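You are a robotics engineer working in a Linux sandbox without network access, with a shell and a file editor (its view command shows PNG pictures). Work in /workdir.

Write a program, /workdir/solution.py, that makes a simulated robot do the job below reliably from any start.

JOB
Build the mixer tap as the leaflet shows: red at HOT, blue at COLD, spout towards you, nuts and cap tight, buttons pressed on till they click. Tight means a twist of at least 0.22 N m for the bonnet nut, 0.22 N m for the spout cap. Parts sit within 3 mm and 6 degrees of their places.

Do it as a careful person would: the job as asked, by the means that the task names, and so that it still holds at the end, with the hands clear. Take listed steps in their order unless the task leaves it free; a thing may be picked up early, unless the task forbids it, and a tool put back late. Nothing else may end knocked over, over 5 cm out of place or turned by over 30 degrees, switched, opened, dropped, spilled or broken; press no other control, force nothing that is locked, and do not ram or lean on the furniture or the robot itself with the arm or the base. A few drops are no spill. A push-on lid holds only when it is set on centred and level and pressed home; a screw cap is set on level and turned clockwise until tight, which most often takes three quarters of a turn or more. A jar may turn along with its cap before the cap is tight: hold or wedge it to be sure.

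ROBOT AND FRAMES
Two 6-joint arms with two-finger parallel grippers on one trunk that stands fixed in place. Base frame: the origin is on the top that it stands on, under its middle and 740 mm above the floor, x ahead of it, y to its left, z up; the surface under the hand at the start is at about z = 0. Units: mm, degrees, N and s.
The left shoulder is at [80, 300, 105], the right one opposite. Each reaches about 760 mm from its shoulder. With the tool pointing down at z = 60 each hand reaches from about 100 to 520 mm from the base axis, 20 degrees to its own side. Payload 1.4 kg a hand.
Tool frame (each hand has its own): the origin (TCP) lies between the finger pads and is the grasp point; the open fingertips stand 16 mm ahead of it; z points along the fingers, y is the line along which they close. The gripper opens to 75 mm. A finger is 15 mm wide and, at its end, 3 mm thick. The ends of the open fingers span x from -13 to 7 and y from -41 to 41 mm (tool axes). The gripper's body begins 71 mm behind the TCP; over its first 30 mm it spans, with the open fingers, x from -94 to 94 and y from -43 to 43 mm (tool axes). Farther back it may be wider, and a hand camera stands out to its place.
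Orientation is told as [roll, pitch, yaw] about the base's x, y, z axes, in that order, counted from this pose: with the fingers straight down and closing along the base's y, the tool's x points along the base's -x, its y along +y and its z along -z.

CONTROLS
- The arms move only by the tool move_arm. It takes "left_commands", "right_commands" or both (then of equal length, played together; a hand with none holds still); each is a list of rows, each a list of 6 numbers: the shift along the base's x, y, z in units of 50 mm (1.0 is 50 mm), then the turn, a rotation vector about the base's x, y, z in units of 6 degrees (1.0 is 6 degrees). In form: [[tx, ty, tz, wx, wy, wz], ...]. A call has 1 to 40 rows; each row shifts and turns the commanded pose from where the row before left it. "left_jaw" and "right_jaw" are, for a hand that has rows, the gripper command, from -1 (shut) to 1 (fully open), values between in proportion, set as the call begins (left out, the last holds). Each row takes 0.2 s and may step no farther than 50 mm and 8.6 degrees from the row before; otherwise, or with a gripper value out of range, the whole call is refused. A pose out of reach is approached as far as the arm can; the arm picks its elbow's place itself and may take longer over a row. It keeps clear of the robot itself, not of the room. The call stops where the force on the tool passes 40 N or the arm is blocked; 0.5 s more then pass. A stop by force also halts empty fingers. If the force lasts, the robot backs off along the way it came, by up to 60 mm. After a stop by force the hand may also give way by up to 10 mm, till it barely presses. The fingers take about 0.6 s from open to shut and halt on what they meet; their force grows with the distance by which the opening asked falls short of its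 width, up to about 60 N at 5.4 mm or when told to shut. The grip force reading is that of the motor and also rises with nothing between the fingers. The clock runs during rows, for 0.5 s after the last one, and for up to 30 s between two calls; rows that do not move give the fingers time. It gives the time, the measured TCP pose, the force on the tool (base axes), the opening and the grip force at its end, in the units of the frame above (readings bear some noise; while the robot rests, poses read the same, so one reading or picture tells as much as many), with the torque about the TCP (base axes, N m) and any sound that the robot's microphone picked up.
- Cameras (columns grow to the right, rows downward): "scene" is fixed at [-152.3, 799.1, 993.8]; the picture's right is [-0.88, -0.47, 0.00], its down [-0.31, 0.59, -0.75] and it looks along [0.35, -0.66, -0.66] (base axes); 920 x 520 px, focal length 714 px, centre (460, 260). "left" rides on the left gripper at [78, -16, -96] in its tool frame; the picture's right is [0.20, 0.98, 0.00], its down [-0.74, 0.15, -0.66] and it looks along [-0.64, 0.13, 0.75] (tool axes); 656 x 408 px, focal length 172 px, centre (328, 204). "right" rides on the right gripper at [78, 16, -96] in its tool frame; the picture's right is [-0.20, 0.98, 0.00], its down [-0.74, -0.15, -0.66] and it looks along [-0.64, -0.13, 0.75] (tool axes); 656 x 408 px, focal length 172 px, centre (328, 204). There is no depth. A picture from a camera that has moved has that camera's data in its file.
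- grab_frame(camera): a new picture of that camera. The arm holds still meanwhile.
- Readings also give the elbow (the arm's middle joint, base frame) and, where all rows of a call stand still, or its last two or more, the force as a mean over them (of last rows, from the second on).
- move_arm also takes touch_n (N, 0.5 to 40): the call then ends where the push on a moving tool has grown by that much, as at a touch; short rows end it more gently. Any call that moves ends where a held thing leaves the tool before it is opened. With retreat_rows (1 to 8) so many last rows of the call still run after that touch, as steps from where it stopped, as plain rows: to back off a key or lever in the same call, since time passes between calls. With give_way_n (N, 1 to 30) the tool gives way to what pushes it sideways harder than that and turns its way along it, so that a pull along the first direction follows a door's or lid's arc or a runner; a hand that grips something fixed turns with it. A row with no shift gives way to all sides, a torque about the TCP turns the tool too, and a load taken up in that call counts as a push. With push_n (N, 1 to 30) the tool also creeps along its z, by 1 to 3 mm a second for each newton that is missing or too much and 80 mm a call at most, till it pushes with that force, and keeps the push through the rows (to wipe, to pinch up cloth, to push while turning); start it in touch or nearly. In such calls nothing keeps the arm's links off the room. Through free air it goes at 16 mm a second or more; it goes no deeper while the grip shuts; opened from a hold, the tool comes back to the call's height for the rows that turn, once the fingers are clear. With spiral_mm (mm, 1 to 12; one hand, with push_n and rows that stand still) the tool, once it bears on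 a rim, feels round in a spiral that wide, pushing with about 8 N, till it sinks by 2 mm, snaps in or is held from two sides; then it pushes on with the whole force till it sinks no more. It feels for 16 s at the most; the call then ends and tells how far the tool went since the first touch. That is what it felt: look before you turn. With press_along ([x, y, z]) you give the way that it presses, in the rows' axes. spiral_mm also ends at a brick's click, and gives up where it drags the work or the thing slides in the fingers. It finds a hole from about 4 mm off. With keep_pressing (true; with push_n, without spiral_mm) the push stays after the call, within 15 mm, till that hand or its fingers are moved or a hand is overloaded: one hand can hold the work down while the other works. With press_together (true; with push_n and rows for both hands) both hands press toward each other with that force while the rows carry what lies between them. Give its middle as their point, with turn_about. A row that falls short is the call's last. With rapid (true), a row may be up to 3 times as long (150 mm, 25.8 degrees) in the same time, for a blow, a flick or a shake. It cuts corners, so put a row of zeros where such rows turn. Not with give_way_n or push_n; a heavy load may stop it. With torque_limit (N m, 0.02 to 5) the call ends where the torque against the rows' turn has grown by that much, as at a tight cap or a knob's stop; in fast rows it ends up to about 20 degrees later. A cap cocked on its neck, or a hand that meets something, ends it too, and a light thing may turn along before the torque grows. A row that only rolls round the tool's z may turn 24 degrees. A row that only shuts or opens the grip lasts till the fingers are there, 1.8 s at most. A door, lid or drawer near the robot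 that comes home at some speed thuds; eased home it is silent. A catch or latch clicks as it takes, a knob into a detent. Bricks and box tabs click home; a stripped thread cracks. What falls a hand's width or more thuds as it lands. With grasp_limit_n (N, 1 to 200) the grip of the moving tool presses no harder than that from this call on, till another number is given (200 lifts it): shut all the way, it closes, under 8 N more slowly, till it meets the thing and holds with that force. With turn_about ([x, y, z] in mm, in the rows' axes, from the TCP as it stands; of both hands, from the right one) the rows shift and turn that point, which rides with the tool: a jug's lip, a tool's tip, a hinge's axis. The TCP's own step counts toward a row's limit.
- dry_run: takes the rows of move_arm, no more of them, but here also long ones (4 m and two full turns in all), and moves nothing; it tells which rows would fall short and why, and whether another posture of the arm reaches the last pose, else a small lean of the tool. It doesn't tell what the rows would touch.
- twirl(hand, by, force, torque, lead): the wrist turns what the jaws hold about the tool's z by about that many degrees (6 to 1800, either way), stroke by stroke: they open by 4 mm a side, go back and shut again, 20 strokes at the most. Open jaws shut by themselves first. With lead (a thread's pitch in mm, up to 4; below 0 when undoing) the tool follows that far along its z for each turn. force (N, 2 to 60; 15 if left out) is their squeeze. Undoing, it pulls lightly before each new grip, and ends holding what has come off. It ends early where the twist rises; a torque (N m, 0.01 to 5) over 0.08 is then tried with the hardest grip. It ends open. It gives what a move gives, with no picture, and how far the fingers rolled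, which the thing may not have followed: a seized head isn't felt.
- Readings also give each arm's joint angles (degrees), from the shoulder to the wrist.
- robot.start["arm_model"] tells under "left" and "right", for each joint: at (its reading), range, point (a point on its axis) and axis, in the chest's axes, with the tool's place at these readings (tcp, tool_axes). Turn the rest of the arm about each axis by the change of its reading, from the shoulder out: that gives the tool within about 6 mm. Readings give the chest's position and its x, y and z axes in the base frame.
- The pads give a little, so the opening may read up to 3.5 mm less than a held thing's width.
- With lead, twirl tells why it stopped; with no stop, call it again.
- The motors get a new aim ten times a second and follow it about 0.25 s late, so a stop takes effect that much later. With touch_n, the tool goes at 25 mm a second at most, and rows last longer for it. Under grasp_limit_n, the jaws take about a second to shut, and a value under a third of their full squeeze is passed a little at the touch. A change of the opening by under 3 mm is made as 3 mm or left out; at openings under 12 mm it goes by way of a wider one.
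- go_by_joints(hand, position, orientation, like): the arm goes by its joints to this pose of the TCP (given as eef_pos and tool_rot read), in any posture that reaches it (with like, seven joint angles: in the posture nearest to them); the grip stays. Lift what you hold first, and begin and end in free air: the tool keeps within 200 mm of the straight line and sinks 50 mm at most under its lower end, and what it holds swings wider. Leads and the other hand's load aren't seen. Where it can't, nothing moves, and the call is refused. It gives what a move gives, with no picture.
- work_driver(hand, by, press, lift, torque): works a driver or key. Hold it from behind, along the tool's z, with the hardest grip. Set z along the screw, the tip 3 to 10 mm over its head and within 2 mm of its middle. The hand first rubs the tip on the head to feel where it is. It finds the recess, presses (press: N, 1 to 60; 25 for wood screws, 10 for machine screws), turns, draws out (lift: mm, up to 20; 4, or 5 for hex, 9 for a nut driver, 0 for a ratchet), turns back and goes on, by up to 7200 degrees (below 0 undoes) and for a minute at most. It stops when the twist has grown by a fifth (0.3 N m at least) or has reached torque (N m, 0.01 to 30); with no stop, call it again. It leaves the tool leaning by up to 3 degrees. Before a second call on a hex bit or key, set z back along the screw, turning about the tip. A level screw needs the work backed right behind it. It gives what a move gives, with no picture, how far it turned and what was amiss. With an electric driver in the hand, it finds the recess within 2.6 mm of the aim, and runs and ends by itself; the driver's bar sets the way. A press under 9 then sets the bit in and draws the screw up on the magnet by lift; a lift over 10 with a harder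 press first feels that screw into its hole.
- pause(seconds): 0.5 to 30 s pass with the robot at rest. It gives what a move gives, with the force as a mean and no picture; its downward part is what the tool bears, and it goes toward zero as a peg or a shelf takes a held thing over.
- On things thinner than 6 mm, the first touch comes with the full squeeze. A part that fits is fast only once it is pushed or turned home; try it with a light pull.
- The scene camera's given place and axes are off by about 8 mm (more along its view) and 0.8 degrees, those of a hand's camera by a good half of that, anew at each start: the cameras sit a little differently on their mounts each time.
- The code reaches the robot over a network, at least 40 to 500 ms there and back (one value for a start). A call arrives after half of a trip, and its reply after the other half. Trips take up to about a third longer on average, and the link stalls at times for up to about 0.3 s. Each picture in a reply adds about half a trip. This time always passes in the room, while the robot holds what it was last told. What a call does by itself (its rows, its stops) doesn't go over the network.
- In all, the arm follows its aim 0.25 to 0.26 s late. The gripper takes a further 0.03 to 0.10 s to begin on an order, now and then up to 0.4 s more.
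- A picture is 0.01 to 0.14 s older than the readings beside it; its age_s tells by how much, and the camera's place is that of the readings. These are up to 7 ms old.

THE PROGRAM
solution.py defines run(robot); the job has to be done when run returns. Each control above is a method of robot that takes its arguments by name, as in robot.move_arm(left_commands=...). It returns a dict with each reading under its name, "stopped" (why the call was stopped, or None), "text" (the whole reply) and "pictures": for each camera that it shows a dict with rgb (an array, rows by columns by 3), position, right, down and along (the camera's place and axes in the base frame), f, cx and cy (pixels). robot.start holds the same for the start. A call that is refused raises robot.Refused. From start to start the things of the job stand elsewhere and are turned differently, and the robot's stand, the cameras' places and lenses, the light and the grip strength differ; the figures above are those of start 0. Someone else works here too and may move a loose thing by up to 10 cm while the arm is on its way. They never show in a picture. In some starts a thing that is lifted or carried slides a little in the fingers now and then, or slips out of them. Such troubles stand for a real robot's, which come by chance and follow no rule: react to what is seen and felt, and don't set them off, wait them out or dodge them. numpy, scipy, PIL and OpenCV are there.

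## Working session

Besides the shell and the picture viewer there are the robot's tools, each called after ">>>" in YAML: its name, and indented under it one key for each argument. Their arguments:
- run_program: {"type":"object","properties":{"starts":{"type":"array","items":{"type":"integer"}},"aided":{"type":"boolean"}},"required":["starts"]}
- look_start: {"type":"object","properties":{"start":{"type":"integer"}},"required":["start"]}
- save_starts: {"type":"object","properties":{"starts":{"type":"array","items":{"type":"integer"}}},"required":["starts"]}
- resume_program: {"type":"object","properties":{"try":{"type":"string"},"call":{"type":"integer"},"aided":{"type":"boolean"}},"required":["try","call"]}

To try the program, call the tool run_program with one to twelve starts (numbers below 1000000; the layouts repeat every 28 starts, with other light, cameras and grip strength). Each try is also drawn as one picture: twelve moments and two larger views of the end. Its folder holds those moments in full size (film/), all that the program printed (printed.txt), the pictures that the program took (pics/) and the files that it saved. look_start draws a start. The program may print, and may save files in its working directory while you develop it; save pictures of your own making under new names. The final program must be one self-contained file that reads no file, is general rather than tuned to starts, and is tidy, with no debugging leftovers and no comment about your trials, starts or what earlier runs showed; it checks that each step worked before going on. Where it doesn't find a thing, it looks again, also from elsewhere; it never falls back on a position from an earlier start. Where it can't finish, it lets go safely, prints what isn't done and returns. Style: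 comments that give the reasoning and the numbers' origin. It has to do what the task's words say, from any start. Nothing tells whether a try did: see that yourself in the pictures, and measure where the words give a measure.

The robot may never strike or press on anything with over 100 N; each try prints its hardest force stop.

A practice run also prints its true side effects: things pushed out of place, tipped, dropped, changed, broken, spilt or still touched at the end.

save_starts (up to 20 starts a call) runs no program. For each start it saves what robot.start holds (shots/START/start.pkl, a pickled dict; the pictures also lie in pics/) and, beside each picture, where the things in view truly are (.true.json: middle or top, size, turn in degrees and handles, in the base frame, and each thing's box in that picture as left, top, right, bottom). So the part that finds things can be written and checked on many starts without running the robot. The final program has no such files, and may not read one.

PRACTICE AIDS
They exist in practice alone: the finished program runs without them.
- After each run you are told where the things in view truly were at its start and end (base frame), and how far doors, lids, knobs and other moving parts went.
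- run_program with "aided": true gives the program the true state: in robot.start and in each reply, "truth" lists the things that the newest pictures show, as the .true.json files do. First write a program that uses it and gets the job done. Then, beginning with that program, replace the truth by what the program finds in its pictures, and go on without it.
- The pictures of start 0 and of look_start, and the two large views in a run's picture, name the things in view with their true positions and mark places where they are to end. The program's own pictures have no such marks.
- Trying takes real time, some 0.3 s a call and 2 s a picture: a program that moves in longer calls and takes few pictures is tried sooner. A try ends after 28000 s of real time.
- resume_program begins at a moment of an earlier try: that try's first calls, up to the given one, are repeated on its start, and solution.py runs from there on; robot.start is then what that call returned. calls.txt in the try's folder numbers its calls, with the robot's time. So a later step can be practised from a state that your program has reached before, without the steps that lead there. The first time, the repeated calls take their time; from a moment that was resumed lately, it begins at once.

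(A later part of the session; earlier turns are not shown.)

```bash
cd /workdir && cat src/30_vision.py
```

```text
# ---------------------------------------------------------------------------- seeing

def sample(image, uv):
    """Bilinear look-up at the pixel positions uv (two leading axes), zero outside."""
    return cv2.remap(image, uv.astype(np.float32), None, cv2.INTER_LINEAR)


class Thing:
    """A shape with a pose: in the base frame or, while it is held, in its hand's tool frame."""

    def __init__(self, name, shape, slots):
        self.name, self.shape, self.slots = name, shape, slots
        self.p, self.R, self.hand = None, np.eye(3), None
        self.loose = True      # someone may move it, and it may slip
        self.support = None    # share of its edges that the last picture showed, if in view

    def pose(self):
        if self.hand is None:
            return self.p, self.R
        return self.hand.p + self.hand.R @ self.p, self.hand.R @ self.R


class Model:
    """How far an arm's readings are from the truth; the pictures teach it."""
    OFFSET, SLACK, SAG = slice(0, 6), slice(6, 12), slice(12, 18)
    SHIFT, TILT, MOUNT = slice(18, 21), slice(21, 23), slice(23, 29)
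    # Spreads in mm and degrees, from fitting camera poses to pictures of known things.
    # Slack is the part of a joint's error that changes from move to move.
    PLAY = np.array([0.1, 0.12, 0.12, 0.25, 0.25, 0.25])
    SPREAD = np.r_[1, 1, 1.5, 2.5, 2.5, 2.5, PLAY, 0, 1, 1, 2, 2, 0, 7, 5, 4, 0.7, 1.2,
                   4, 4, 4, 0.6, 0.6, 0.6]

    def __init__(self, scene, start, name):
        self.name, self.side = name, 1 if name == "right" else -1
        self.chain = Chain(start["arm_model"][name], np.array(start["chest position"]))
        self.errors, self.slots = np.zeros(len(self.SPREAD)), scene.reserve(self.SPREAD)
        self.fingers = scene.add(name + " fingers", None)
        self.fingers.p, self.fingers.hand, self.fingers.loose = np.zeros(3), self, False
        self.note(start)
        picture = start["pictures"][name]
        p, R = self.read
        self.lens = (np.array(picture["position"]) - p) @ R, R.T @ camera_axes(picture)
        self.last_seen = self.q
        scene.hands.append(self)

    def note(self, reply):
        """Takes over a reply's readings."""
        angles = Rotation.from_euler("xyz", reply[self.name + "_tool_rot"], degrees=True)
        self.read = np.array(reply[self.name + "_eef_pos"]), angles.as_matrix() @ TOOL_DOWN
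        listed = np.array(reply[self.name + "_joint angles"])[JOINTS]
        self.q = self.chain.inverse(*self.read, listed)[0]
        self.opening = reply[self.name + "_gripper_width"]
        self.finger_force = reply[self.name + "_finger_force"]
        self.force = np.array(reply[self.name + "_contact_force"])
        self.locate()

    def bent(self, q):
        """What to add to the joint readings q, and the levers of the hand's weight."""
        p, R, axes, points = self.chain.forward(q)
        levers = (np.cross(UP, p - 110 * R[:, 2] - points) * axes).sum(1) / 300
        e = self.errors
        return e[self.OFFSET] + e[self.SLACK] + e[self.SAG] * levers, levers

    def stand(self):
        """The turn and shift that take the arm's own frame to the world."""
        tilt, foot = turn(np.r_[self.errors[self.TILT], 0]), self.chain.points[0]
        return tilt, foot - tilt @ foot + self.errors[self.SHIFT]

    def locate(self):
        """Works out the tool's true pose, and the motion that each error gives it."""
        bend, levers = self.bent(self.q)
        p, R, axes, points = self.chain.forward(self.q + bend)
        tilt, shift = self.stand()
        self.p, self.R = tilt @ p + shift, tilt @ R
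        joints = twists(axes, points + shift)
        self.motions = np.hstack([joints, joints, joints * levers,
                                  free_twists(self.chain.points[0])[:, :5], np.zeros((6, 6))])

    def camera(self):
        mount = self.errors[self.MOUNT]
        return self.p + self.R @ (self.lens[0] + mount[:3]), self.R @ turn(mount[3:]) @ self.lens[1]


def camera_axes(picture):
    rough = np.array([picture["right"], picture["down"], picture["along"]]).T
    return Rotation.from_matrix(rough).as_matrix()


class View:
    """A hand camera's picture, prepared for finding edges."""

    def __init__(self, hand, picture):
        self.hand, self.rgb, self.focal = hand, picture["rgb"], picture["f"]
        self.centre = np.array([picture["cx"], picture["cy"]]) - 0.5
        R = camera_axes(picture) @ hand.lens[1].T
        self.q = hand.chain.inverse(np.array(picture["position"]) - R @ hand.lens[0], R, hand.q)[0]
        self.opening, self.tint = hand.opening, None
        # Brightness and two colour differences, scaled to a common exposure.
        rgb = cv2.GaussianBlur(self.rgb.astype(np.float32), (0, 0), 0.7)
        rgb *= 150 / np.percentile(rgb[::4, ::4].mean(2), 80)
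        self.image = cv2.transform(rgb, np.array([[1 / 3] * 3, [1.5, -1.5, 0], [0, 1.5, -1.5]]))
        # The edges' direction as a doubled angle, so that dark-to-light equals light-to-dark;
        # slopes well over 5 grey levels a pixel, twice the wood's grain, all count alike.
        smooth = cv2.GaussianBlur(self.image, (0, 0), 0.6)
        gx, gy = cv2.Sobel(smooth, -1, 1, 0) / 8, cv2.Sobel(smooth, -1, 0, 1) / 8
        xx, yy, xy = (gx * gx).sum(2), (gy * gy).sum(2), (gx * gy).sum(2)
        self.grain = np.dstack([xx - yy, 2 * xy]) / (xx + yy + 25)[..., None]

    def project(self, points):
        local = (points - self.eye) @ self.axes
        return local[..., :2] / np.maximum(local[..., 2:], 1) * self.focal + self.centre

    def normals(self, points, tangents):
        """Where edge samples fall in the picture, and the edges' normals there."""
        uv = self.project(points)
        along = self.project(points + 0.2 * tangents) - uv
        along /= np.linalg.norm(along, axis=-1, keepdims=True) + 1e-9
        return uv, along[..., ::-1] * (1, -1)

    def pulls(self, points, normals):
        """n x 6: pixels that points move along the normals for a motion (shift, spin)."""
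        local = (points - self.eye) @ self.axes
        outward = (normals * local[:, :2]).sum(1) / local[:, 2]
        pull = np.c_[normals, -outward] * (self.focal / local[:, 2:]) @ self.axes.T
        return np.hstack([pull, np.cross(points, pull)])

    def inside(self, points, border=4):
        uv = self.project(points)
        ahead = (points - self.eye) @ self.axes[:, 2] > 25
        return ahead & (np.abs(uv - self.centre) < self.centre - border).all(-1)

    def mask(self, things):
        """Notes which pixels are clear of these things, with a margin."""
        covered = np.zeros(self.rgb.shape[:2], np.uint8)
        for thing in things:
            p, R = thing.pose()
            for solid in thing.shape.solids:
                uv = np.clip(self.project(solid.corners @ R.T + p), -5000, 5000)
                cv2.fillConvexPoly(covered, cv2.convexHull(uv.round().astype(np.int32)), 1)
        self.clear = 1 - cv2.dilate(covered, np.ones((7, 7))).astype(np.float32)

    def agreement(self, uv, normals):
        """From -1 to 1: how well the picture has edges with these normals at uv."""
        grain = sample(self.grain, uv)
        return (grain[..., 0] * (normals[..., 0] ** 2 - normals[..., 1] ** 2)
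                + grain[..., 1] * 2 * normals[..., 0] * normals[..., 1])

    def nearest_edges(self, uv, normals, reach):
        """Pixels along each normal to the nearest clear edge, and a trust in it from 0 to 1."""
        steps = np.arange(-reach - 1.5, reach + 1.6, 0.5)
        profile = sample(self.image, uv[:, None] + steps[:, None] * normals[:, None])
        slope = np.linalg.norm(profile[:, 2:] - profile[:, :-2], axis=2)
        slope, steps = (slope[:, :-2] + 2 * slope[:, 1:-1] + slope[:, 2:]) / 4, steps[3:-3]
        before, here, after = slope[:, :-2], slope[:, 1:-1], slope[:, 2:]
        merit = ((here >= before) & (here > after)) * np.minimum(here, 15)
        merit = merit * np.exp(-0.5 * (steps / (0.6 * reach)) ** 2)
        best = np.arange(len(uv)), merit.argmax(1)
        a, b, c = before[best], here[best], after[best]
        fine = np.clip(0.5 * (a - c) / np.minimum(a - 2 * b + c, -1e-6), -0.5, 0.5)
        return steps[best[1]] + 0.5 * fine, (merit[best] > 0) * np.clip((b - 2) / 5, 0, 1)


class Scene:
    """All poses and both arms' errors, with their joint uncertainty: a Kalman filter.

    Each picture is explained by the edges of the things that are known. That finds the
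    camera, and so the fingers, among the things to some tenths of a millimetre, where the
    readings alone are off by a centimetre."""

    def __init__(self):
        self.cov = np.zeros((0, 0))
        self.things, self.hands = [], []

    def reserve(self, spread):
        first = len(self.cov)
        self.cov = np.pad(self.cov, (0, len(spread)))
        slots = slice(first, len(self.cov))
        self.loosen(slots, spread)
        return slots

    def loosen(self, slots, spread):
        self.cov[slots, slots] += np.diag(np.square(spread, dtype=float))

    def add(self, name, shape):
        self.things.append(Thing(name, shape, self.reserve(np.zeros(6))))
        return self.things[-1]

    def put(self, thing, p, R, spread, hand=None):
        """Gives a thing a fresh pose; the spread is in mm along, then degrees about, the axes."""
        thing.p, thing.R, thing.hand = np.array(p, float), R, hand
        self.cov[thing.slots], self.cov[:, thing.slots] = 0, 0
        self.loosen(thing.slots, spread)

    def pin(self, thing):
        """Lets a fixed thing define the frame from now on."""
        rows = self.cov[thing.slots]
        self.cov -= rows.T @ np.linalg.solve(rows[:, thing.slots] + 1e-6 * np.eye(6), rows)

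    def known(self):
        return [thing for thing in self.things if thing.p is not None]

    def apply(self, step):
        for hand in self.hands:
            hand.errors += step[hand.slots]
            hand.locate()
        for thing in self.known():
            thing.p = thing.p + step[thing.slots][:3]
            thing.R = turn(step[thing.slots][3:]) @ thing.R

    def motions(self, thing, view):
        """6 x state: how each unknown moves the thing against the camera."""
        motions, hand = np.zeros((6, len(self.cov))), view.hand
        motions[:, thing.slots] = free_twists(thing.pose()[0], hand.R if thing.hand else np.eye(3))
        if thing.hand is None:
            motions[:, hand.slots] = -hand.motions
        motions[:, hand.slots][:, hand.MOUNT] = -free_twists(view.eye, hand.R)
        return motions

    def hidden(self, points, view, things, owners=None):
        hidden = ~view.inside(points)
        for number, thing in enumerate(things):
            p, R = thing.pose()
            local, eye = (points - p) @ R, (view.eye - p) @ R
            # Edges lie on solids, so these shrink a little; but keep clear of the fingers' outline.
            grow = np.full(len(points), 0.5 if thing is view.hand.fingers else -0.6)
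            if owners is not None:
                grow[owners == number] = -0.6
            for solid in thing.shape.solids:
                hidden |= solid.hides(local, eye, grow)
        return hidden

    def in_sight(self, view):
        """The edge samples that the camera should see, by thing, in the thing's frame."""
        things = [t for t in self.known() if t.hand in (None, view.hand)]
        marks, points = [], []
        for thing in things:
            p, R = thing.pose()
            marks.append(thing.shape.edges((view.eye - p) @ R))
            points.append(marks[-1][:, :3] @ R.T + p)
        owners = np.concatenate([np.full(len(m), k) for k, m in enumerate(marks)])
        shown = ~self.hidden(np.vstack(points), view, things, owners)
        sight = {thing: marks[k][shown[owners == k]] for k, thing in enumerate(things)}
        if view.opening < 30 or any(t.hand and t.loose for t in things):
            del sight[view.hand.fingers]  # they cover each other, and bend on what they hold
        return {thing: marks for thing, marks in sight.items() if len(marks) >= 6}

    @staticmethod
    def drawn(thing, marks, view):
        p, R = thing.pose()
        points = marks[:, :3] @ R.T + p
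        return (points, *view.normals(points, marks[:, 3:6] @ R.T))

    def patches(self, view, sight):
        """For each patch: its thing, its shift by the unknowns, and the shifts that match it."""
        found = []
        for thing, marks in sight.items():
            points, uv, normals = self.drawn(thing, marks, view)
            motions = self.motions(thing, view)
            for patch in np.unique(marks[marks[:, 6] >= 0, 6]):
                mine = marks[:, 6] == patch
                if mine.sum() < 6:
                    continue
                middle = points[mine].mean(0)
                shift = view.pulls(np.array([middle, middle]), np.eye(2)) @ motions
                reach = int(np.clip(3.5 * np.sqrt(np.trace(shift @ self.cov @ shift.T)), 4, 36))
                steps = np.arange(-reach, reach + 1.0)
                grid = np.stack(np.meshgrid(steps, steps), -1).reshape(-1, 2)
                score = view.agreement(grid[:, None] + uv[mine], normals[mine]).mean(1)
                square = score.reshape(len(steps), -1)
                peaks = np.flatnonzero(square == cv2.dilate(square, np.ones((5, 5))))
                peaks = peaks[np.argsort(-score[peaks])[:10]]
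                # Samples closer than 4 pixels repeat each other; clutter alone scores about 0.25.
                count = min(mine.sum() * view.focal / np.linalg.norm(middle - view.eye), mine.sum(), 40)
                spread = 0.6 * np.linalg.inv(normals[mine].T @ normals[mine] / mine.sum() + 0.005 * np.eye(2))
                found.append((thing, shift, grid[peaks], (score[peaks] - 0.25) * count, spread))
        return sorted(found, key=lambda patch: -patch[3][0])

    def match(self, view, sight):
        """The correction that best explains where the patches are, and the things it shows.

        A beam search: each patch that is matched narrows where the others may be."""
        patches = self.patches(view, sight)
        if not patches:
            return np.zeros(len(self.cov)), set()
        shifts = np.vstack([patch[1] for patch in patches])
        joint = shifts @ self.cov @ shifts.T
        for k, patch in enumerate(patches):
            joint[2 * k:2 * k + 2, 2 * k:2 * k + 2] += patch[4]
        beam = [(0.0, np.zeros(len(joint)), joint, {})]
        for k, (_, _, peaks, worth, spread) in enumerate(patches):
            pair, grown = slice(2 * k, 2 * k + 2), list(beam)
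            for score, mean, cov, picks in beam:
                inverse, off = np.linalg.inv(cov[pair, pair]), peaks - mean[pair]
                gain = (worth - 0.5 * ((off @ inverse) * off).sum(1)
                        + 0.5 * np.log(np.linalg.det(inverse @ spread)))
                lever = cov[:, pair] @ inverse
                for j in np.flatnonzero(gain > (-4 if len(picks) < 2 else 0))[:4]:
                    grown.append((score + gain[j], mean + lever @ off[j], cov - lever @ cov[pair],
                                  {**picks, k: peaks[j]}))
            beam = sorted(grown, key=lambda guess: -guess[0])[:16]
        picks = beam[0][3]
        if not picks:
            return np.zeros(len(self.cov)), set()
        rows = np.array([(2 * k, 2 * k + 1) for k in picks]).ravel()
        weights = np.linalg.solve(joint[np.ix_(rows, rows)], np.concatenate(list(picks.values())))
        return self.cov @ shifts[rows].T @ weights, {patches[k][0] for k in picks}

    def evidence(self, view, sight, reach):
        """Information matrix and vector that the edges give on the unknowns."""
        matrix, vector = np.zeros_like(self.cov), np.zeros(len(self.cov))
        for thing, marks in sight.items():
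            points, uv, normals = self.drawn(thing, marks, view)
            off, trust = view.nearest_edges(uv, normals, reach)
            pulls = view.pulls(points, normals)
            weight = trust / (1 + (off / (0.3 * reach)) ** 2) / 0.5 ** 2  # half a pixel a sample
            own, pull = (pulls.T * weight) @ pulls, (pulls.T * weight) @ off
            # Light and blur move all of a thing's edges alike, however many samples there are:
            # by about 0.2 pixels across the view, and in depth as if it were that much larger.
            middle = points.mean(0)
            depth = np.linalg.norm(middle - view.eye)
            size = np.linalg.norm(points - middle, axis=1).mean()
            blur = 0.2 * depth / view.focal
            common = free_twists(middle, aligning(UP, middle - view.eye)) * blur
            common *= np.r_[1, 1, max(1, depth / size / 2), np.full(3, 1 / size / RAD)]
            damp = np.linalg.inv(np.eye(6) + own @ common @ common.T)
            motions = self.motions(thing, view)
            matrix += motions.T @ damp @ own @ motions
            vector += motions.T @ damp @ pull
        return matrix, vector

    def absorb(self, view):
        """Fits the scene to a picture and notes how well each thing in view showed."""
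        hand = view.hand
        kept = np.exp(-np.abs(view.q - hand.last_seen).sum() / 40)  # slack changes as joints turn
        slack = np.arange(len(self.cov))[hand.slots][hand.SLACK]
        hand.errors[hand.SLACK] *= kept
        self.cov[slack] *= kept
        self.cov[:, slack] *= kept
        self.cov[slack, slack] += hand.PLAY ** 2 * (1.2 - kept ** 2)
        hand.q = hand.last_seen = view.q
        hand.fingers.shape = hand_shape(hand.side, round(view.opening, 1))

        def shift(step):
            self.apply(step)
            view.eye, view.axes = hand.camera()

        shift(np.zeros(len(self.cov)))
        total, matched = self.match(view, self.in_sight(view))
        shift(total)
        view.sight = self.in_sight(view)
        used = {thing: marks for thing, marks in view.sight.items() if thing in matched}
        for reach in (3, 2.5, 2, 2, 1.5, 1.5):
            matrix, vector = self.evidence(view, used, reach)
            gain = self.cov @ np.linalg.inv(np.eye(len(total)) + matrix @ self.cov)
            step = gain @ (vector + matrix @ total) - total
            shift(step)
            total = total + step
        self.cov = (gain + gain.T) / 2
        view.mask([thing for thing in self.known() if thing.hand is hand])
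        for thing in self.things:
            thing.support = None
        for thing, marks in view.sight.items():
            _, uv, normals = self.drawn(thing, marks, view)
            off, trust = view.nearest_edges(uv, normals, 1.5)
            along = view.agreement(uv[None], normals[None])[0]
            thing.support = np.mean((np.abs(off) < 0.9) & (trust > 0.3) & (along > 0.1))
```

```bash
cd /workdir && cat src/35_find.py src/40_room.py src/50_arm.py
```

```text
# ---------------------------------------------------------------------------- finding

# The part of the table that the arms reach, as a grid of cells.
CELL, CORNER = 2.0, np.array([40.0, -580.0])
XS, YS = np.arange(CORNER[0], 720, CELL), np.arange(CORNER[1], 440, CELL)
GRID = np.stack(np.meshgrid(XS, YS, indexing="ij"), -1)

# Middle and half width of each colour, as logarithms of brightness, red/green and blue/green,
# all counted from those of the table's wood: that takes out the light and the camera's cast.
COLOURS = {
    "wood": ((-0.2, 0, 0), (0.8, 0.08, 0.15)),
    "teak": ((-0.7, 0.12, 0.07), (0.3, 0.09, 0.15)),
    "dark": ((-0.8, -0.16, 0.3), (0.55, 0.12, 0.17)),
    "pale": ((0.3, -0.16, 0.28), (0.65, 0.1, 0.14)),
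    "white": ((0.6, -0.16, 0.28), (0.4, 0.1, 0.14)),
    "brass": ((-0.3, 0.1, -0.95), (0.9, 0.25, 0.65)),
    "red": ((-0.6, 0.9, 0.1), (0.8, 0.55, 0.45)),
    "blue": ((-0.5, -0.55, 0.9), (0.8, 0.5, 0.45)),
}


def at_height(xy, z):
    return np.concatenate([xy, np.full(xy.shape[:-1] + (1,), z)], -1)


class Search:
    """Looks for things in several pictures at once: first by colour, then by their edges."""

    def __init__(self, scene, views):
        self.scene, self.views, self.layers, self.maps = scene, views, {}, {}
        for view in views:
            if view.tint is None:
                view.tint = self.tint(view)

    @staticmethod
    def tint(view):
        """A picture's colours, counted from the commonest warm colour on the table."""
        logs = np.log(cv2.GaussianBlur(view.rgb.astype(np.float32), (0, 0), 0.7) + 4)
        tint = cv2.transform(logs, np.array([[1 / 3] * 3, [1, -1, 0], [0, -1, 1]]))
        spots = at_height(GRID[40:230:5, 60:-90:5].reshape(-1, 2), 0)
        uv = view.project(spots[view.inside(spots)])[None]
        seen = sample(tint, uv)[0][sample(view.clear, uv)[0] > 0.5] if uv.size else np.zeros((0, 3))
        seen = seen[seen[:, 2] < -0.28]
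        if len(seen) < 30:
            return np.full_like(tint, 9)
        some = seen[::len(seen) // 200 + 1]
        crowd = np.exp(-(((some[:, None] - some) / (0.25, 0.04, 0.07)) ** 2).sum(2)).sum(1)
        alike = (np.abs(seen - some[crowd.argmax()]) < (0.4, 0.08, 0.15)).all(1)
        return tint - np.median(seen[alike], 0)

    def looks(self, colour, z):
        """For each picture: how much each cell at height z has the colour, and how well it is seen."""
        points = at_height(GRID, z).astype(np.float32)
        middle, width = np.array(COLOURS[colour], np.float32)
        for view in self.views:
            if (view, colour) not in self.maps:
                distance = (((view.tint - middle) / width) ** 2).sum(2)
                self.maps[view, colour] = np.dstack([1 / (1 + distance ** 3), view.clear])
            local = (points - view.eye.astype(np.float32)) @ view.axes.astype(np.float32)
            depth = np.maximum(local[..., 2:], 1)
            found = sample(self.maps[view, colour], local[..., :2] / depth * view.focal + view.centre)
            yield found[..., 0], found[..., 1] * (250 ** 2 / (local * local).sum(2)) ** 1.5

    def layer(self, colour, z):
        """The same as a mean over the pictures, the nearer ones counting for more."""
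        key = colour, round(z / 2) * 2
        if key not in self.layers:
            looks = list(self.looks(*key))
            self.layers[key] = sum(a * b for a, b in looks) / (sum(b for _, b in looks) + 0.02)
        return self.layers[key]

    def by_colour(self, shape, z, attitudes, area, count=8):
        """The likeliest poses of a shape with its origin at height z: (score, p, R)."""
        best, which = np.zeros(GRID.shape[:2], np.float32), np.zeros(GRID.shape[:2], int)
        for number, R in enumerate(attitudes):
            score = np.zeros_like(best)
            for colour, point, weight in shape.skin:
                x, y, up = R @ point
                move = np.array([[1, 0, -round(y / CELL)], [0, 1, -round(x / CELL)]], np.float32)
                score += weight * cv2.warpAffine(self.layer(colour, z + up), move, best.shape[::-1],
                                                 flags=cv2.INTER_NEAREST)
            which[score > best] = number
            best = np.maximum(best, score)
        best = cv2.GaussianBlur(best, (0, 0), 0.7) * area
        peaks = np.argwhere((best == cv2.dilate(best, np.ones((11, 11)))) & (best > 0.08))
        peaks = sorted(map(tuple, peaks), key=lambda cell: -best[cell])[:count]
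        return [(best[cell], np.r_[GRID[cell], z], attitudes[which[cell]]) for cell in peaks]

    def by_edges(self, shape, p, R, turns):
        """The pose near by at which the shape's edges are met best: (score, p, R)."""
        guess = Thing("guess", shape, None)
        guess.p, guess.R = p, R
        others = [t for t in self.scene.known() if t.hand is None] + [guess]
        sights = []
        for view in sorted(self.views, key=lambda view: np.linalg.norm(view.eye - p))[:7]:
            marks = shape.edges((view.eye - p) @ R)
            points = marks[:, :3] @ R.T + p
            shown = ~self.scene.hidden(points, view, others)
            shown &= sample(view.clear, view.project(points)[None])[0] > 0.9
            if shown.sum() > 0.25 * len(marks):
                normals = view.normals(points[shown], marks[shown, 3:6] @ R.T)[1]
                weight = shown.mean() * (250 / np.linalg.norm(view.eye - p)) ** 2
                sights.append((view, points[shown] - p, normals, weight))
        best = (0.0, p, 0.0)
        for step, count in ((1.5, 4), (0.5, 2)) if sights else ():
            steps = np.arange(-count, count + 1) * step
            places = best[1] + at_height(np.stack(np.meshgrid(steps, steps), -1).reshape(-1, 2), 0)
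            for angle in best[2] + (steps / 2 if turns else np.zeros(1)):
                score = sum(weight * view.agreement(view.project(
                    places[:, None] + offsets @ turn(angle * UP).T), normals).mean(1)
                    for view, offsets, normals, weight in sights)
                score = score / (sum(sight[3] for sight in sights) + 0.1)
                if score.max() > best[0]:
                    best = (score.max(), places[score.argmax()], angle)
        return best[0], best[1], turn(best[2] * UP) @ R

    def candidates(self, shape, z, attitudes, area):
        """Poses that both colour and edges speak for, the best first: (colour, edges, p, R)."""
        found = [(colour, *self.by_edges(shape, p, R, len(attitudes) > 1))
                 for colour, p, R in self.by_colour(shape, z, attitudes, area)]
        return sorted(found, key=lambda guess: -guess[0] ** 0.5 * guess[1])


# ---------------------------------------------------------------------------- obstacles

def outline(points):
    """The cells' polygon under some points, as OpenCV draws it with four fraction bits."""
    return cv2.convexHull(((points[:, :2] - CORNER) / CELL * 16)[:, ::-1].round().astype(np.int32))


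def disc(radius):
    cells = np.arange(-int(radius / CELL), int(radius / CELL) + 1) * CELL
    return (np.hypot(*np.meshgrid(cells, cells)) <= radius + 0.5).astype(np.uint8)


def relief(things, ground=None, apart_from=None):
    """The height of the things' tops over each cell, but for solids near an upright axis."""
    heights = np.zeros(GRID.shape[:2], np.float32) if ground is None else ground.copy()
    lumps = [solid.corners @ thing.R.T + thing.p for thing in things for solid in thing.shape.solids]
    drawn = np.zeros_like(heights)
    for corners in sorted(lumps, key=lambda corners: corners[:, 2].max()):
        if apart_from is None or np.linalg.norm(corners[:, :2] - apart_from[:2], axis=1).max() > 33:
            cv2.fillConvexPoly(drawn, outline(corners), float(corners[:, 2].max()), shift=4)
    return np.maximum(heights, drawn)


def furniture(search, things):
    """Heights of all that is not a part: wherever no picture shows the table's wood."""
    looks = list(search.looks("wood", 0))
    seen = sum(weight > 0.03 for _, weight in looks)
    wood = np.max([share * (weight > 0.03) for share, weight in looks], 0) > 0.4
    wood = cv2.morphologyEx(wood.astype(np.uint8), cv2.MORPH_CLOSE, disc(3)) > 0
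    parts = cv2.dilate(relief(things), disc(14)) > 0
    other = cv2.morphologyEx((~wood & ~parts & (seen > 0)).astype(np.uint8), cv2.MORPH_OPEN, disc(5))
    heights = 40 * other.astype(np.float32)  # the pads and plates that lie about are lower
    # Walls stand 10 mm beyond the table's right and back edges.
    right = YS[np.argmax(wood[(XS > 130) & (XS < 480)].mean(0) > 0.4)]
    back = XS[::-1][np.argmax(wood[::-1, (YS > 130) & (YS < 330)].mean(1) > 0.4)]
    heights[(GRID[..., 0] > back) | (GRID[..., 1] < right)] = 0
    heights[(GRID[..., 0] > back + 10) | (GRID[..., 1] < right - 10)] = 900
    # The leaflet covers the table from its foot to the back, and leans back by 0.64 mm a mm.
    covered = ~wood[(XS > back - 90) & (XS < back - 30)]
    span = cv2.morphologyEx((covered.mean(0) > 0.8).astype(np.uint8), cv2.MORPH_OPEN, np.ones((80, 1)))
    span = (span.ravel() > 0) & (YS > right) & (YS < 250)
    if span.any():
        foot = XS[::-1][np.argmax(wood[::-1, span].mean(1) > 0.5)]
        slope = np.clip(8 + (XS - foot) / 0.64, 0, 270) * (XS > foot)
        heights[:, span] = np.maximum(heights[:, span] * (XS <= foot)[:, None], slope[:, None])
    for y in (300, -300):  # the arms' own bases
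        heights[np.linalg.norm(GRID - (60, y), axis=2) < 42] = 130
    return heights


class Obstacles:
    """A height map, grown by several margins, that clouds of points are tried against."""
    MARGINS = (0, 2, 5, 9, 15)

    def __init__(self, heights):
        self.heights = heights
        grown = [cv2.dilate(heights, disc(margin)) for margin in self.MARGINS]
        self.grown = np.array([np.where(h > 0, h + margin * 0.7, -50) for h, margin in zip(grown, self.MARGINS)])

    def lifts(self, points):
        """For each margin: how far the points would have to rise to keep it."""
        cells = np.clip(((points[:, :2] - CORNER) / CELL).round().astype(int), 0, (len(XS) - 1, len(YS) - 1))
        return (self.grown[:, cells[:, 0], cells[:, 1]] - points[:, 2]).max(1)

    def clearance(self, points):
        """The widest margin that the points keep, or -1 if they touch something."""
        return max([-1] + [m for m, lift in zip(self.MARGINS, self.lifts(points)) if lift <= 0])


# ---------------------------------------------------------------------------- moving

@lru_cache(None)
def hand_cloud(side, opening):
    camera = Solid([(x, side * y, z) for x in (55, 95) for y in (-8, 40) for z in (-140, -76)])
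    return np.vstack([hand_shape(side, opening).cloud, camera.surface(10)])


class Arm(Model):
    """Moves the tool to true poses: the model turns them into the readings to aim for."""
    # Degrees by which friction leaves each joint short of its aim.
    FRICTION = np.array([0.1, 0.1, 0.1, 0.4, 0.5, 0.45])

    def __init__(self, robot, scene, name):
        super().__init__(scene, robot.start, name)
        self.robot, self.scene = robot, scene
        self.order = self.read  # the pose last commanded; rows are steps from it
        self.in_step = False    # whether that is known exactly: a stop leaves it anywhere near
        self.load = None
        self.reply = robot.start

    def bearing(self, p):
        x, y, _ = p - self.chain.points[0]
        return np.arctan2(y, x) / RAD

    def joints_for(self, p, R, margin=1.0):
        """The joint readings at which the tool truly has this pose; None if out of reach."""
        tilt, shift = self.stand()
        bearing = self.bearing(p)
        seed = np.array([bearing, 20, 75, 65, 90, wrapped(bearing - heading(R))])
        q, reached = self.chain.inverse(tilt.T @ (p - shift), tilt.T @ R, seed)
        q = q - self.bent(q - self.bent(q)[0])[0]
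        return q if reached and self.chain.margin(q) > margin and q[2] > 15 else None

    def cloud(self, opening=None):
        """Points of the hand and of what it holds, in the tool frame."""
        points = hand_cloud(self.side, 2 * np.ceil((self.opening if opening is None else opening) / 2))
        if self.load is None:
            return points
        return np.vstack([points, self.load.shape.cloud @ self.load.R.T + self.load.p])

    def call(self, control, **arguments):
        self.reply = getattr(self.robot, control)(**arguments)
        self.note(self.reply)
        return self.reply

    def send(self, poses, rest=2, opening=None, **options):
        """Commands a list of poses, one a row, then rests for some rows; tells what stopped it."""
        rows, (p, R) = [], self.order
        for next_p, next_R in poses:
            step = np.r_[(next_p - p) / 50, turn_of(next_R @ R.T) / 6]
            count = int(max(np.linalg.norm(step[:3]), np.linalg.norm(step[3:]) * 6 / 8.4) / 0.98) + 1
            rows += [(step / count).tolist()] * count
            p, R = next_p, next_R
        rows += [[0.0] * 6] * rest
        if opening is not None:
            options[self.name + "_jaw"] = float(np.clip(opening / 37.5 - 1, -1, 1))
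        for first in range(0, len(rows), 40):
            reply = self.call("move_arm", **{self.name + "_commands": rows[first:first + 40]}, **options)
            if reply["stopped"] or "out of reach" in reply["text"]:
                self.order, self.in_step = self.read, False
                if self.load and self.finger_force < 2:
                    raise Trouble(f"the {self.load.name} slipped out of the fingers")
                return reply["stopped"] or "out of reach"
        self.order = p, R
        return None

    def follow(self, poses, rest=2, **options):
        """Goes through true poses, leading each joint by its friction."""
        last, orders = self.q, []
        for p, R in poses:
            q = self.joints_for(p, R, margin=-2)
            if q is None:
                raise Trouble(f"the {self.name} hand cannot reach {p.round()}")
            if np.abs(q - last).max() > 1e-6 or not orders:
                lead = self.FRICTION * np.tanh((q - last) / 0.15)
            ordered = np.clip(q + lead, *(self.chain.limits + (0.3, -0.3)).T)
            orders.append(self.chain.forward(ordered)[:2])
            last = q
        return self.send(orders, rest, **options)

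    def go(self, poses, **options):
        """Follows poses through free air; where the arm ends up then tells what was commanded."""
        stopped = self.follow(poses, **options)
        if stopped:
            raise Trouble(f"the {self.name} hand was stopped on its way: {stopped}")
        missed = self.q - self.joints_for(*poses[-1], margin=-9)
        ordered = self.chain.inverse(*self.order, self.q)[0]
        self.order = self.chain.forward(ordered + missed * (0.3 if self.in_step else 0.9))[:2]
        self.in_step = True

    def settle(self, p, R, within=0.5, tries=3):
        """Corrects the pose until the fingertips are near enough to it."""
        for _ in range(tries):
            off = self.p - p + 12 * (self.R - R)[:, 2]
            if np.linalg.norm(off * (1, 1, 0.6)) < within:
                break
            self.go(self.line(p, R, 15))

    def line(self, p, R, step, start=None):
        """Poses on the straight way to a pose, step mm or a quarter as many degrees apart."""
        p0, R0 = start or (self.p, self.R)
        spin = turn_of(R @ R0.T)
        count = int(max(np.linalg.norm(p - p0), 4 * np.linalg.norm(spin)) / step) + 1
        return [(p0 + (p - p0) * k / count, turn(spin * k / count) @ R0) for k in range(1, count + 1)]

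    def route(self, p, R, obstacles, opening=None):
        """Up, across just above the obstacles, and down to a pose. Where the wrist cannot
        point down at that height, the hand leans outwards."""
        cloud = self.cloud(max(self.opening, opening or 0))
        yaws = [self.bearing(at) + wrapped(heading(axes) - self.bearing(at))
                for at, axes in ((self.p, self.R), (p, R))]
        first, last = turn(-yaws[0] * UP) @ self.R, turn(-yaws[1] * UP) @ R
        spin = turn_of(last @ first.T)
        length = max(np.linalg.norm((p - self.p)[:2]), 4 * abs(yaws[1] - yaws[0]), 4 * np.linalg.norm(spin))
        shares = np.linspace(0, 1, int(length / 14) + 2)
        places = self.p + (p - self.p) * shares[:, None]
        levels = [turn((yaws[0] + (yaws[1] - yaws[0]) * s) * UP) @ turn(spin * s) @ first for s in shares]
        leans = np.zeros(len(shares))
        for _ in range(14):
            axes = [turn(-lean * (turn(self.bearing(at) * UP)[:, 1])) @ level
                    for at, level, lean in zip(places, levels, leans)]
            needs = []
            for at, tool in zip(places, axes):
                points = cloud @ tool.T + at
                lifts = obstacles.lifts(points)
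                # Beside a wall, height is no help: there the widest margin that is kept has to do.
                lift = max([l for l in lifts if l < 200], default=None)
                if lift is None:
                    raise Trouble(f"a wall is in the {self.name} hand's way")
                needs.append(at[2] + max(lift, 12 - points[:, 2].min()))
            needs = cv2.dilate(np.array(needs), np.ones((3, 1))).ravel()
            needs[0], needs[-1] = max(needs[0], self.p[2]), max(needs[-1], p[2])
            tops = np.minimum(np.maximum.accumulate(needs), np.maximum.accumulate(needs[::-1])[::-1])
            poses = [(np.r_[at[:2], top], tool) for at, top, tool in zip(places, tops, axes)]
            short = np.array([self.joints_for(*pose, margin=0.5) is None for pose in poses])
            if not short.any():
                poses = poses[2:-1:2] + poses[-1:] if len(poses) > 2 else poses[-1:]
                rise = self.line(np.r_[self.p[:2], tops[0]], axes[0], 25)
                return rise + rise[-1:] + poses + poses[-1:] + self.line(p, R, 20, poses[-1])
            leans = leans + 4 * short
            leans = np.max(leans - 3 * np.abs(np.subtract.outer(*[np.arange(len(leans))] * 2)), 1)
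        raise Trouble(f"the {self.name} hand finds no way to {p.round()}")

    def look(self):
        view = View(self, self.robot.grab_frame(camera=self.name)["pictures"][self.name])
        self.scene.absorb(view)
        return view
```

```bash
cd /workdir && cat src/60_job.py hook.py build.py dev.py
```

```text
# ---------------------------------------------------------------------------- the job

class Kind(NamedTuple):
    """How a kind of part is found, held and mounted; lengths in mm, heights over its foot."""
    stands: float    # height of its foot as it is laid out
    width: float     # between the fingers
    tips: float      # height of the fingertips: low enough to hold, high enough to let it in
    lean: float      # degrees that the hand may lean and still hold it well
    entry: float     # height of its foot over the table as it meets its post
    home: float      # and when it is in its place
    let_go: float    # and when the fingers can take it no farther
    headings: tuple = (0,)  # to try in the search; a round part needs but one


LONG, POINTED = tuple(range(0, 180, 4)), tuple(range(0, 360, 4))
KINDS = {  # in the order of the search: large and plain things first
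    "base plate": Kind(14, 55, -3, 25, 109, 30.6, 35, LONG),
    "deck cover": Kind(0, 58, 4, 25, 109, 35.6, 30, LONG),
    "spout": Kind(8, 41, 4, 30, 109, 59, 50, POINTED),
    "bell cover": Kind(0, 52, 8, 25, 112, 51, 45),
    "tap knob": Kind(0, 42, 5, 35, 112, 88, 75),
    "spout cap": Kind(0, 40, 3, 0, 109, 97, 95),
    "bonnet nut": Kind(0, 38, 2.5, 0, 112, 64, 62),
    "bearing ring": Kind(0, 41, 1.5, 15, 109, 51, 45),
    "hot cartridge": Kind(6, 10, 34, 35, 74, 46, 42),
    "cold cartridge": Kind(6, 10, 34, 35, 74, 46, 42),
    "diverter": Kind(6, 15, 16, 35, 109, 80, 95),
    "hot button": Kind(0, 20, 5, 10, 122, 115, 117),
    "cold button": Kind(0, 20, 5, 10, 122, 115, 117),
    "valve seat": Kind(0, 19, 4.5, 10, 74, 36, 70.7),
}
HOT, MIDDLE, COLD = PITCH, 0.0, -PITCH
LEAFLET = [("base plate", MIDDLE), ("deck cover", MIDDLE),
           ("valve seat", HOT), ("valve seat", COLD), ("hot cartridge", HOT), ("cold cartridge", COLD),
           ("bonnet nut", HOT), ("bonnet nut", COLD), ("bell cover", HOT), ("bell cover", COLD),
           ("tap knob", HOT), ("tap knob", COLD), ("hot button", HOT), ("cold button", COLD),
           ("diverter", MIDDLE), ("bearing ring", MIDDLE), ("spout", MIDDLE),
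           ("bearing ring", MIDDLE), ("spout cap", MIDDLE)]

# Places (x, y, z), yaws and leans from which the hands' cameras cover the table, well above
# the tallest post; the last of each is where that hand waits while the other one works.
ROUNDS = {
    "right": [((330, -200, 155), 0, 5), ((330, -90, 155), 45, 8), ((400, -20, 150), 25, 25),
              ((220, -60, 150), 20, 0), ((190, -220, 150), 10, 0), ((210, -370, 150), -20, 0),
              ((340, -370, 150), -15, 5), ((450, -340, 150), -10, 20), ((430, -190, 155), 10, 20),
              ((230, -300, 160), 0, 3)],
    "left": [((470, 170, 140), -10, 20), ((330, 200, 140), 0, 5), ((300, 60, 140), -50, 10),
             ((200, 190, 140), -10, 0), ((210, 410, 165), 30, 3)],
}


def grasp_pose(kind, p, yaw, lean):
    """The tool's pose for holding a part that stands at p, with the pads' last 5 mm on its axis."""
    R = attitude(yaw, lean)
    height = kind.tips + 5 * np.cos(lean * RAD) + 7 * np.sin(lean * RAD)  # a tip is 14 mm wide
    return p + height * UP - 11 * R[:, 2], R


class Job:
    def __init__(self, robot):
        self.scene = Scene()
        self.right, self.left = (Arm(robot, self.scene, name) for name in ("right", "left"))
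        self.body = self.scene.add("body", SHAPES["body"])
        self.body.loose = False
        self.parts = [self.scene.add(name, SHAPES[name]) for name, _ in LEAFLET]
        self.holder = self.scene.add("holder", SHAPES["holder"])
        self.ground = None

    # ------------------------------------------------------------------------ looking round

    def standing(self, but=None):
        return [thing for thing in self.scene.known() if thing.hand is None and thing is not but]

    def obstacles(self, but=None, apart_from=None):
        return Obstacles(relief(self.standing(but), self.ground, apart_from))

    def survey(self):
        scene, views = self.scene, []
        for arm in (self.right, self.left):
            arm.go(arm.line(np.r_[arm.p[:2] - (15, 0), 150], attitude(0, 8), 30), rest=0)
            for place, yaw, lean in ROUNDS[arm.name]:
                arm.go(arm.line(np.array(place, float), attitude(yaw, lean), 35), rest=3)
                views.append(arm.look())
                if self.body.p is None:
                    self.find_body(views[-1])
            if self.body.p is None:
                raise Trouble("the tap's body is not to be seen")
        scene.pin(self.body)
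        for _ in range(2):  # each part that is found places the cameras better for the rest
            for view in views:
                scene.absorb(view)
            search = Search(scene, views)
            for name in KINDS:
                for part in self.parts:
                    if part.name == name and part.p is None:
                        self.find(part, search)
        for arm in (self.right, self.left):
            arm.note(arm.reply)
        self.ground = furniture(search, self.standing())

    def find_body(self, view):
        """The red and the blue label tell roughly where the body is; its edges do the rest."""
        headings = [turn(angle * UP) for angle in range(-45, 46, 3)]
        found = Search(self.scene, [view]).by_colour(self.body.shape, 0, headings, 1.0)
        if found and found[0][0] > 0.6:
            self.scene.put(self.body, *found[0][1:], (25, 25, 0, 0, 0, 6))
            self.scene.absorb(view)

    def find(self, part, search):
        kind = KINDS[part.name]
        area = relief(self.standing(part)) < kind.stands + 3
        found = search.candidates(part.shape, kind.stands, [turn(a * UP) for a in kind.headings], area)
        if found and found[0][0] > 0.45 and found[0][1] > 0.33:
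            self.scene.put(part, *found[0][2:], (2, 2, 0.2, 0, 0, 1))
        return part.p is not None

    # ------------------------------------------------------------------------ planning

    def holds(self, arm, kind, p, heights, yaws, lean, obstacles, spare):
        """The cheapest yaw at which the hand fits round a part at p and reaches all the heights."""
        options = []
        for yaw, cost in yaws:
            at, R = grasp_pose(kind, p, yaw, lean)
            room = obstacles.clearance(hand_cloud(arm.side, min(75, kind.width + spare)) @ R.T + at)
            if room >= 0:
                options.append((cost + 60 / (room + 1.5) + abs(wrapped(yaw - arm.bearing(p))) / 20, yaw))
        for cost, yaw in sorted(options):
            at, R = grasp_pose(kind, p, yaw, lean)
            if all(arm.joints_for(at + up * UP, R, margin=3) is not None for up in heights):
                return cost, yaw
        return None

    def plan(self, arm, part, p, R, rise):
        """The cheapest way for a hand to take a part and set it down at the pose p, R,
        coming from so many mm above: (cost, lean, yaw at the taking, yaw at the setting down)."""
        kind, best = KINDS[part.name], None
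        here, there = self.obstacles(part), self.obstacles(part, p)
        top = part.shape.cloud[:, 2].max() - kind.tips + 8
        for lean in range(0, int(kind.lean) + 1, 5):
            if best and best[0] < lean / 2:
                break
            if kind.headings == (0,):
                choices = [(range(-120, 151, 15), range(-120, 151, 15))]
            else:
                turns = (90, -90) if kind.headings == LONG else range(-30, 31, 10)
                goals = (heading(R), heading(R) + 180) if kind.headings == LONG else (heading(R),)
                choices = [([heading(part.R) + by], [goal + by]) for by in turns for goal in goals]
            for takes, puts in choices:
                take = self.holds(arm, kind, part.p, (0, top), [(yaw, 0) for yaw in takes], lean, here, 10)
                put = take and self.holds(arm, kind, p, (0, rise), [(yaw, 0) for yaw in puts], lean, there, 8)
                if put and (best is None or take[0] + put[0] + lean / 2 < best[0]):
                    best = (take[0] + put[0] + lean / 2, lean, take[1], put[1])
        return best

    def relay_spot(self, part):
        """A clear spot on the table between the two arms."""
        free = (relief(self.standing(part), self.ground) == 0).astype(np.uint8)
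        room = cv2.distanceTransform(free, cv2.DIST_L2, 5) * CELL
        merit = np.minimum(room, 55) - 0.25 * np.linalg.norm(GRID - (240, 0), axis=2)
        return np.r_[GRID[np.unravel_index(merit.argmax(), merit.shape)], 0]

    # ------------------------------------------------------------------------ taking

    def travel(self, arm, p, R, opening=None):
        arm.go(arm.route(p, R, self.obstacles(), opening), rest=2, opening=opening)

    def park(self, arm):
        place, yaw, lean = ROUNDS[arm.name][-1]
        if np.linalg.norm(arm.p - place) > 20:
            self.travel(arm, np.array(place, float), attitude(yaw, lean))

    def take(self, arm, part, lean, yaw):
        kind, scene = KINDS[part.name], self.scene
        yaw -= heading(part.R)

        def pose(up=0.0):
            return grasp_pose(kind, part.p + up * UP, yaw + heading(part.R), lean)

        top = part.shape.cloud[:, 2].max() - kind.tips + 8
        room = self.obstacles(part)
        for spare in (22, 16, 10):
            opening = min(75, kind.width + spare)
            if room.clearance(hand_cloud(arm.side, opening) @ pose()[1].T + pose()[0]) >= 5:
                break
        self.travel(arm, *pose(top), opening)
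        arm.look()
        if (part.support or 0) < 0.4:
            part.p = None
            raise Trouble(f"the {part.name} is not where it was")
        arm.settle(*pose(top), within=1.5)
        arm.go(arm.line(*pose(1.5), 10))
        arm.look()
        arm.settle(*pose())
        p, R = (part.p - arm.p) @ arm.R, arm.R.T @ part.R
        arm.send([], rest=5, opening=0, grasp_limit_n=40)
        if abs(arm.opening + 1.5 - kind.width) > 4:
            raise Trouble(f"the fingers did not close on the {part.name}")
        # The pads centre the part and square it to themselves.
        R = aligning(R[:, 2], R[:, 2] * (1, 0, 1)) @ R
        if kind.headings == LONG:
            R = aligning(R[:, 0], np.array([0, np.sign(R[1, 0]), 0])) @ R
        scene.put(part, p * (1, 0, 1), R, (1, 0.4, 0.6, 0.5, 1.5, 0.7), arm)
        arm.load = part
        arm.go(arm.line(arm.p + 15 * UP, arm.R, 6), rest=1)
        arm.look()

    def over(self, arm, yaw, lean, p, R):
        """The tool's pose that brings the part it holds to the pose p, R."""
        part, tool = arm.load, attitude(yaw, lean)
        tool = aligning(tool @ part.R[:, 2], UP) @ tool
        if KINDS[part.name].headings != (0,):
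            off = wrapped(heading(R) - heading(tool @ part.R))
            tool = turn(wrapped(2 * off) / 2 * UP) @ tool
        return p - tool @ part.p, tool

    def let_go(self, arm):
        part = arm.load
        p, R = part.pose()
        arm.load = None
        arm.send([], rest=4, opening=min(75, KINDS[part.name].width + 10))
        self.scene.put(part, p, R, (1, 1, 2, 1, 1, 1))

    def withdraw(self, arm, part):
        top = (part.shape.cloud @ part.R.T + part.p)[:, 2].max()
        up = max(8, top + 10 - (arm.p + 16 * arm.R[:, 2])[2])
        arm.go(arm.line(arm.p + up * UP, arm.R, 10))

    def relay(self, part):
        spot = self.relay_spot(part)
        plans = [(self.plan(arm, part, spot, part.R, 15), arm) for arm in (self.left, self.right)]
        plans = [(plan, arm) for plan, arm in plans if plan]
        if not plans:
            raise Trouble(f"neither hand can take the {part.name}")
        (_, lean, take, put), arm = min(plans, key=lambda pair: pair[0])
        self.park(self.left if arm is self.right else self.right)
        self.take(arm, part, lean, take)
        self.travel(arm, *self.over(arm, put, lean, spot + 8 * UP, part.R))
        arm.look()
        arm.settle(*self.over(arm, put, lean, spot + 3 * UP, part.R))
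        arm.follow(arm.line(*self.over(arm, put, lean, spot - 0.3 * UP, part.R), 2))
        self.let_go(arm)
        self.scene.put(part, part.p * (1, 1, 0), turn(heading(part.R) * UP), (2, 2, 0, 0, 0, 1))
        self.withdraw(arm, part)
        arm.look()
        self.park(self.left)

    # ------------------------------------------------------------------------ mounting

    def mount(self, part, post):
        kind, arm, body = KINDS[part.name], self.right, self.body
        axis = body.p + body.R @ (0, post, 0)
        rise = kind.entry + 5 - kind.let_go
        plan = self.plan(arm, part, axis + kind.let_go * UP, body.R, rise)
        if plan is None:
            self.relay(part)
            plan = self.plan(arm, part, axis + kind.let_go * UP, body.R, rise)
        if plan is None:
            raise Trouble(f"the hand finds no way to mount the {part.name}")
        _, lean, take, put = plan
        self.take(arm, part, lean, take)

        def pose(z, aside=(0, 0)):
            return self.over(arm, put, lean, axis + (*aside, z), body.R)

        def foot():
            return part.pose()[0] - axis

        def align(z, aside=(0, 0)):
            for _ in range(5):
                arm.look()
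                if np.linalg.norm((foot() - (*aside, z)) * (1, 1, 0.3)) < 0.45:
                    break
                arm.settle(*pose(z, aside), within=0.3, tries=2)

        self.travel(arm, *pose(kind.entry + 8))
        gates = [kind.entry] + ([SIDE_TOP] if kind.headings == LONG or part.name == "bonnet nut" else [])
        for gate in gates:
            if foot()[2] > gate + 12:
                arm.follow(arm.line(*pose(gate + 3), 5), touch_n=10)
            for aside in [(0, 0), (0, 0), (1.2, 0), (-1.2, 0), (0, 1.2), (0, -1.2)]:
                align(gate + 3, aside)
                depth = max(gate - 6, kind.let_go)
                arm.follow(arm.line(*pose(depth, aside), 2), touch_n=8)
                arm.look()
                if foot()[2] < max(gate - 3.5, depth + 1):
                    break
                arm.go(arm.line(*pose(gate + 3, aside), 4))
        if foot()[2] > kind.let_go + 1:
            arm.follow(arm.line(*pose(kind.let_go), 5), touch_n=12)
            arm.look()
        if part.name in ("bonnet nut", "spout cap"):
            for _ in range(3):
                arm.load = None
                arm.call("twirl", hand=arm.name, by=720, force=25, torque=0.35, lead=1.5)
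                arm.order, arm.in_step = arm.read, False
                if "twist" in arm.reply["text"]:
                    break
            self.scene.put(part, *part.pose(), (1, 1, 3, 1, 1, 1))
        else:
            self.let_go(arm)
        if part.name in ("valve seat", "diverter", "base plate"):
            self.scene.put(part, axis + kind.home * UP, turn(heading(part.R) * UP), (1, 1, 5, 1, 1, 1))
        part.loose = False
        self.withdraw(arm, part)
        arm.look()


def run(robot):
    job = Job(robot)
    job.survey()
    for part, (name, post) in zip(job.parts, LEAFLET):
        job.mount(part, post)


# ---- development hook (not part of the final program)
import pickle, time as _time, sys as _sys, traceback as _tb, os as _os
F_LOG = open("log.txt", "w", buffering=1)
np.set_printoptions(suppress=True, precision=1, linewidth=200, legacy="1.25")
def log(*a): print(*a, file=F_LOG)
DEV = dict(job=None, n=0, part=None, t0=_time.time())
_os.makedirs("ov", exist_ok=True)
def _who():
    f = _sys._getframe(2); names = []
    while f and len(names) < 2:
        if f.f_code.co_name not in ("send", "follow", "call", "_w", "go", "<lambda>"): names.append(f.f_code.co_name)
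        f = f.f_back
    return "/".join(names[::-1])
def _rel(p):
    j = DEV["job"]
    return (p - j.body.p) @ j.body.R if j and j.body.p is not None else p
def _tilt(R): return np.array([R[0, 2], R[1, 2]]) / RAD
_call, _look, _plan, _init, _mount, _run = Arm.call, Arm.look, Job.plan, Job.__init__, Job.mount, run
def call(self, control, **k):
    r = _call(self, control, **k)
    extra = [l for l in r["text"].split("\n") if not l.startswith(("left_", "right_", "t:", "chest"))]
    o = {a: (round(b, 2) if isinstance(b, float) else b) for a, b in k.items() if "commands" not in a}
    log(f"  {r['t']:.0f} {self.name[0]} {_who()} {len(k.get(self.name + '_commands', []))}", o or "", "tcp", _rel(self.p), "F", self.force, f"w {self.opening} g {self.finger_force}", *(["foot", _rel(self.load.pose()[0])] if self.load else []), *[e[:330] for e in extra])
    return r
def look(self):
    v = _look(self); DEV["n"] += 1; t = self.load or DEV["part"]
    weak = {x.name: round(x.support, 2) for x, m in v.sight.items() if x.support < .45 and len(m) > 15}
    log(f"  LOOK {DEV['n']} {_who()}", *([t.name, "sup", t.support and round(t.support, 2), "at", _rel(t.pose()[0]), "tilt", _tilt(t.pose()[1]), "hd", round(heading(t.pose()[1]), 1)] + (["inhand", t.p] if t.hand else []) if t is not None and t.p is not None else []), weak or "")
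    im = cv2.resize(v.rgb, None, fx=2, fy=2, interpolation=cv2.INTER_CUBIC); im = (255 * (im / 255) ** 0.75).astype(np.uint8)
    for th, m in v.sight.items():
        _, uv, n = Scene.drawn(th, m, v); off, tr = v.nearest_edges(uv, n, 1.5)
        for (u, w), ok in zip((uv + .5) * 2 - .5, (np.abs(off) < .9) & (tr > .3)):
            cv2.circle(im, (int(round(u * 8)), int(round(w * 8))), 5, (0, 255, 0) if ok else (255, 0, 255), -1, cv2.LINE_AA, 3)
    cv2.imwrite(f"ov/{DEV['n']}.jpg", im[::-1, ::-1, ::-1], [cv2.IMWRITE_JPEG_QUALITY, 92])
    pickle.dump(dict(rgb=v.rgb, eye=v.eye, axes=v.axes, focal=v.focal, centre=v.centre, q=v.q, tool=(self.p, self.R), opening=v.opening,
                     things=[(x.name, *x.pose(), x.hand is not None, v.sight.get(x), x.support) for x in self.scene.known()]), open(f"ov/{DEV['n']}.pkl", "wb"))
    return v
def plan(self, arm, part, *a, **k):
    r = _plan(self, arm, part, *a, **k); log("  PLAN", arm.name, part.name, part.p, r and np.array(r[:4], float)); return r
def init(self, robot):
    _init(self, robot); DEV["job"] = self
def mount(self, part, post):
    DEV["part"] = part; log(f"== {part.name} {post} real {_time.time() - DEV['t0']:.0f}s"); return _mount(self, part, post)
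Arm.call, Arm.look, Job.plan, Job.__init__, Job.mount = call, look, plan, init, mount
def run(robot):
    try: _run(robot)
    except Exception: log(_tb.format_exc())
    j = DEV["job"]
    if j.ground is not None: cv2.imwrite("ground.png", np.clip(relief(j.standing(), j.ground) * 2, 0, 255)[::-1, ::-1])
    log("END", [(t.name, _rel(t.pose()[0])) for t in j.parts if t.p is not None])
import glob,re,sys
s=''.join(open(f).read() for f in sorted(glob.glob('/workdir/src/[0-9]*.py')))
s=re.sub(r'\bF\(([-0-9.]+)\)',r'\1',s)
for f in sys.argv[1:]: s+=open(f).read()
compile(s,'solution.py','exec'); open('/workdir/solution.py','w').write(s)
from util import *
import glob,time
F=lambda x:x
for f in sorted(glob.glob('/workdir/src/[0-9]*.py')): exec(compile(open(f).read(),f,'exec'))
def overlay(view,sc=2,box=None,dots=True):
    im=cv2.resize(view.rgb,None,fx=sc,fy=sc,interpolation=cv2.INTER_CUBIC); im=(255*(im/255)**0.75).astype(np.uint8)
    for th,m in view.sight.items():
        if not dots: break
        _,uv,n=Scene.drawn(th,m,view); off,tr=view.nearest_edges(uv,n,1.5)
        for (u,w),ok in zip((uv+.5)*sc-.5,(np.abs(off)<.9)&(tr>.3)):
            cv2.circle(im,(int(round(u*8)),int(round(w*8))),6,(0,255,0) if ok else (255,0,255),-1,cv2.LINE_AA,3)
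    if box is not None:
        u,w,a,b=box; im=np.pad(im,((400,400),(400,400),(0,0))); u=int(np.clip(u*sc,0,656*sc))+400; w=int(np.clip(w*sc,0,408*sc))+400; im=im[w-b:w+b,u-a:u+a]
    return np.ascontiguousarray(im[::-1,::-1])
```

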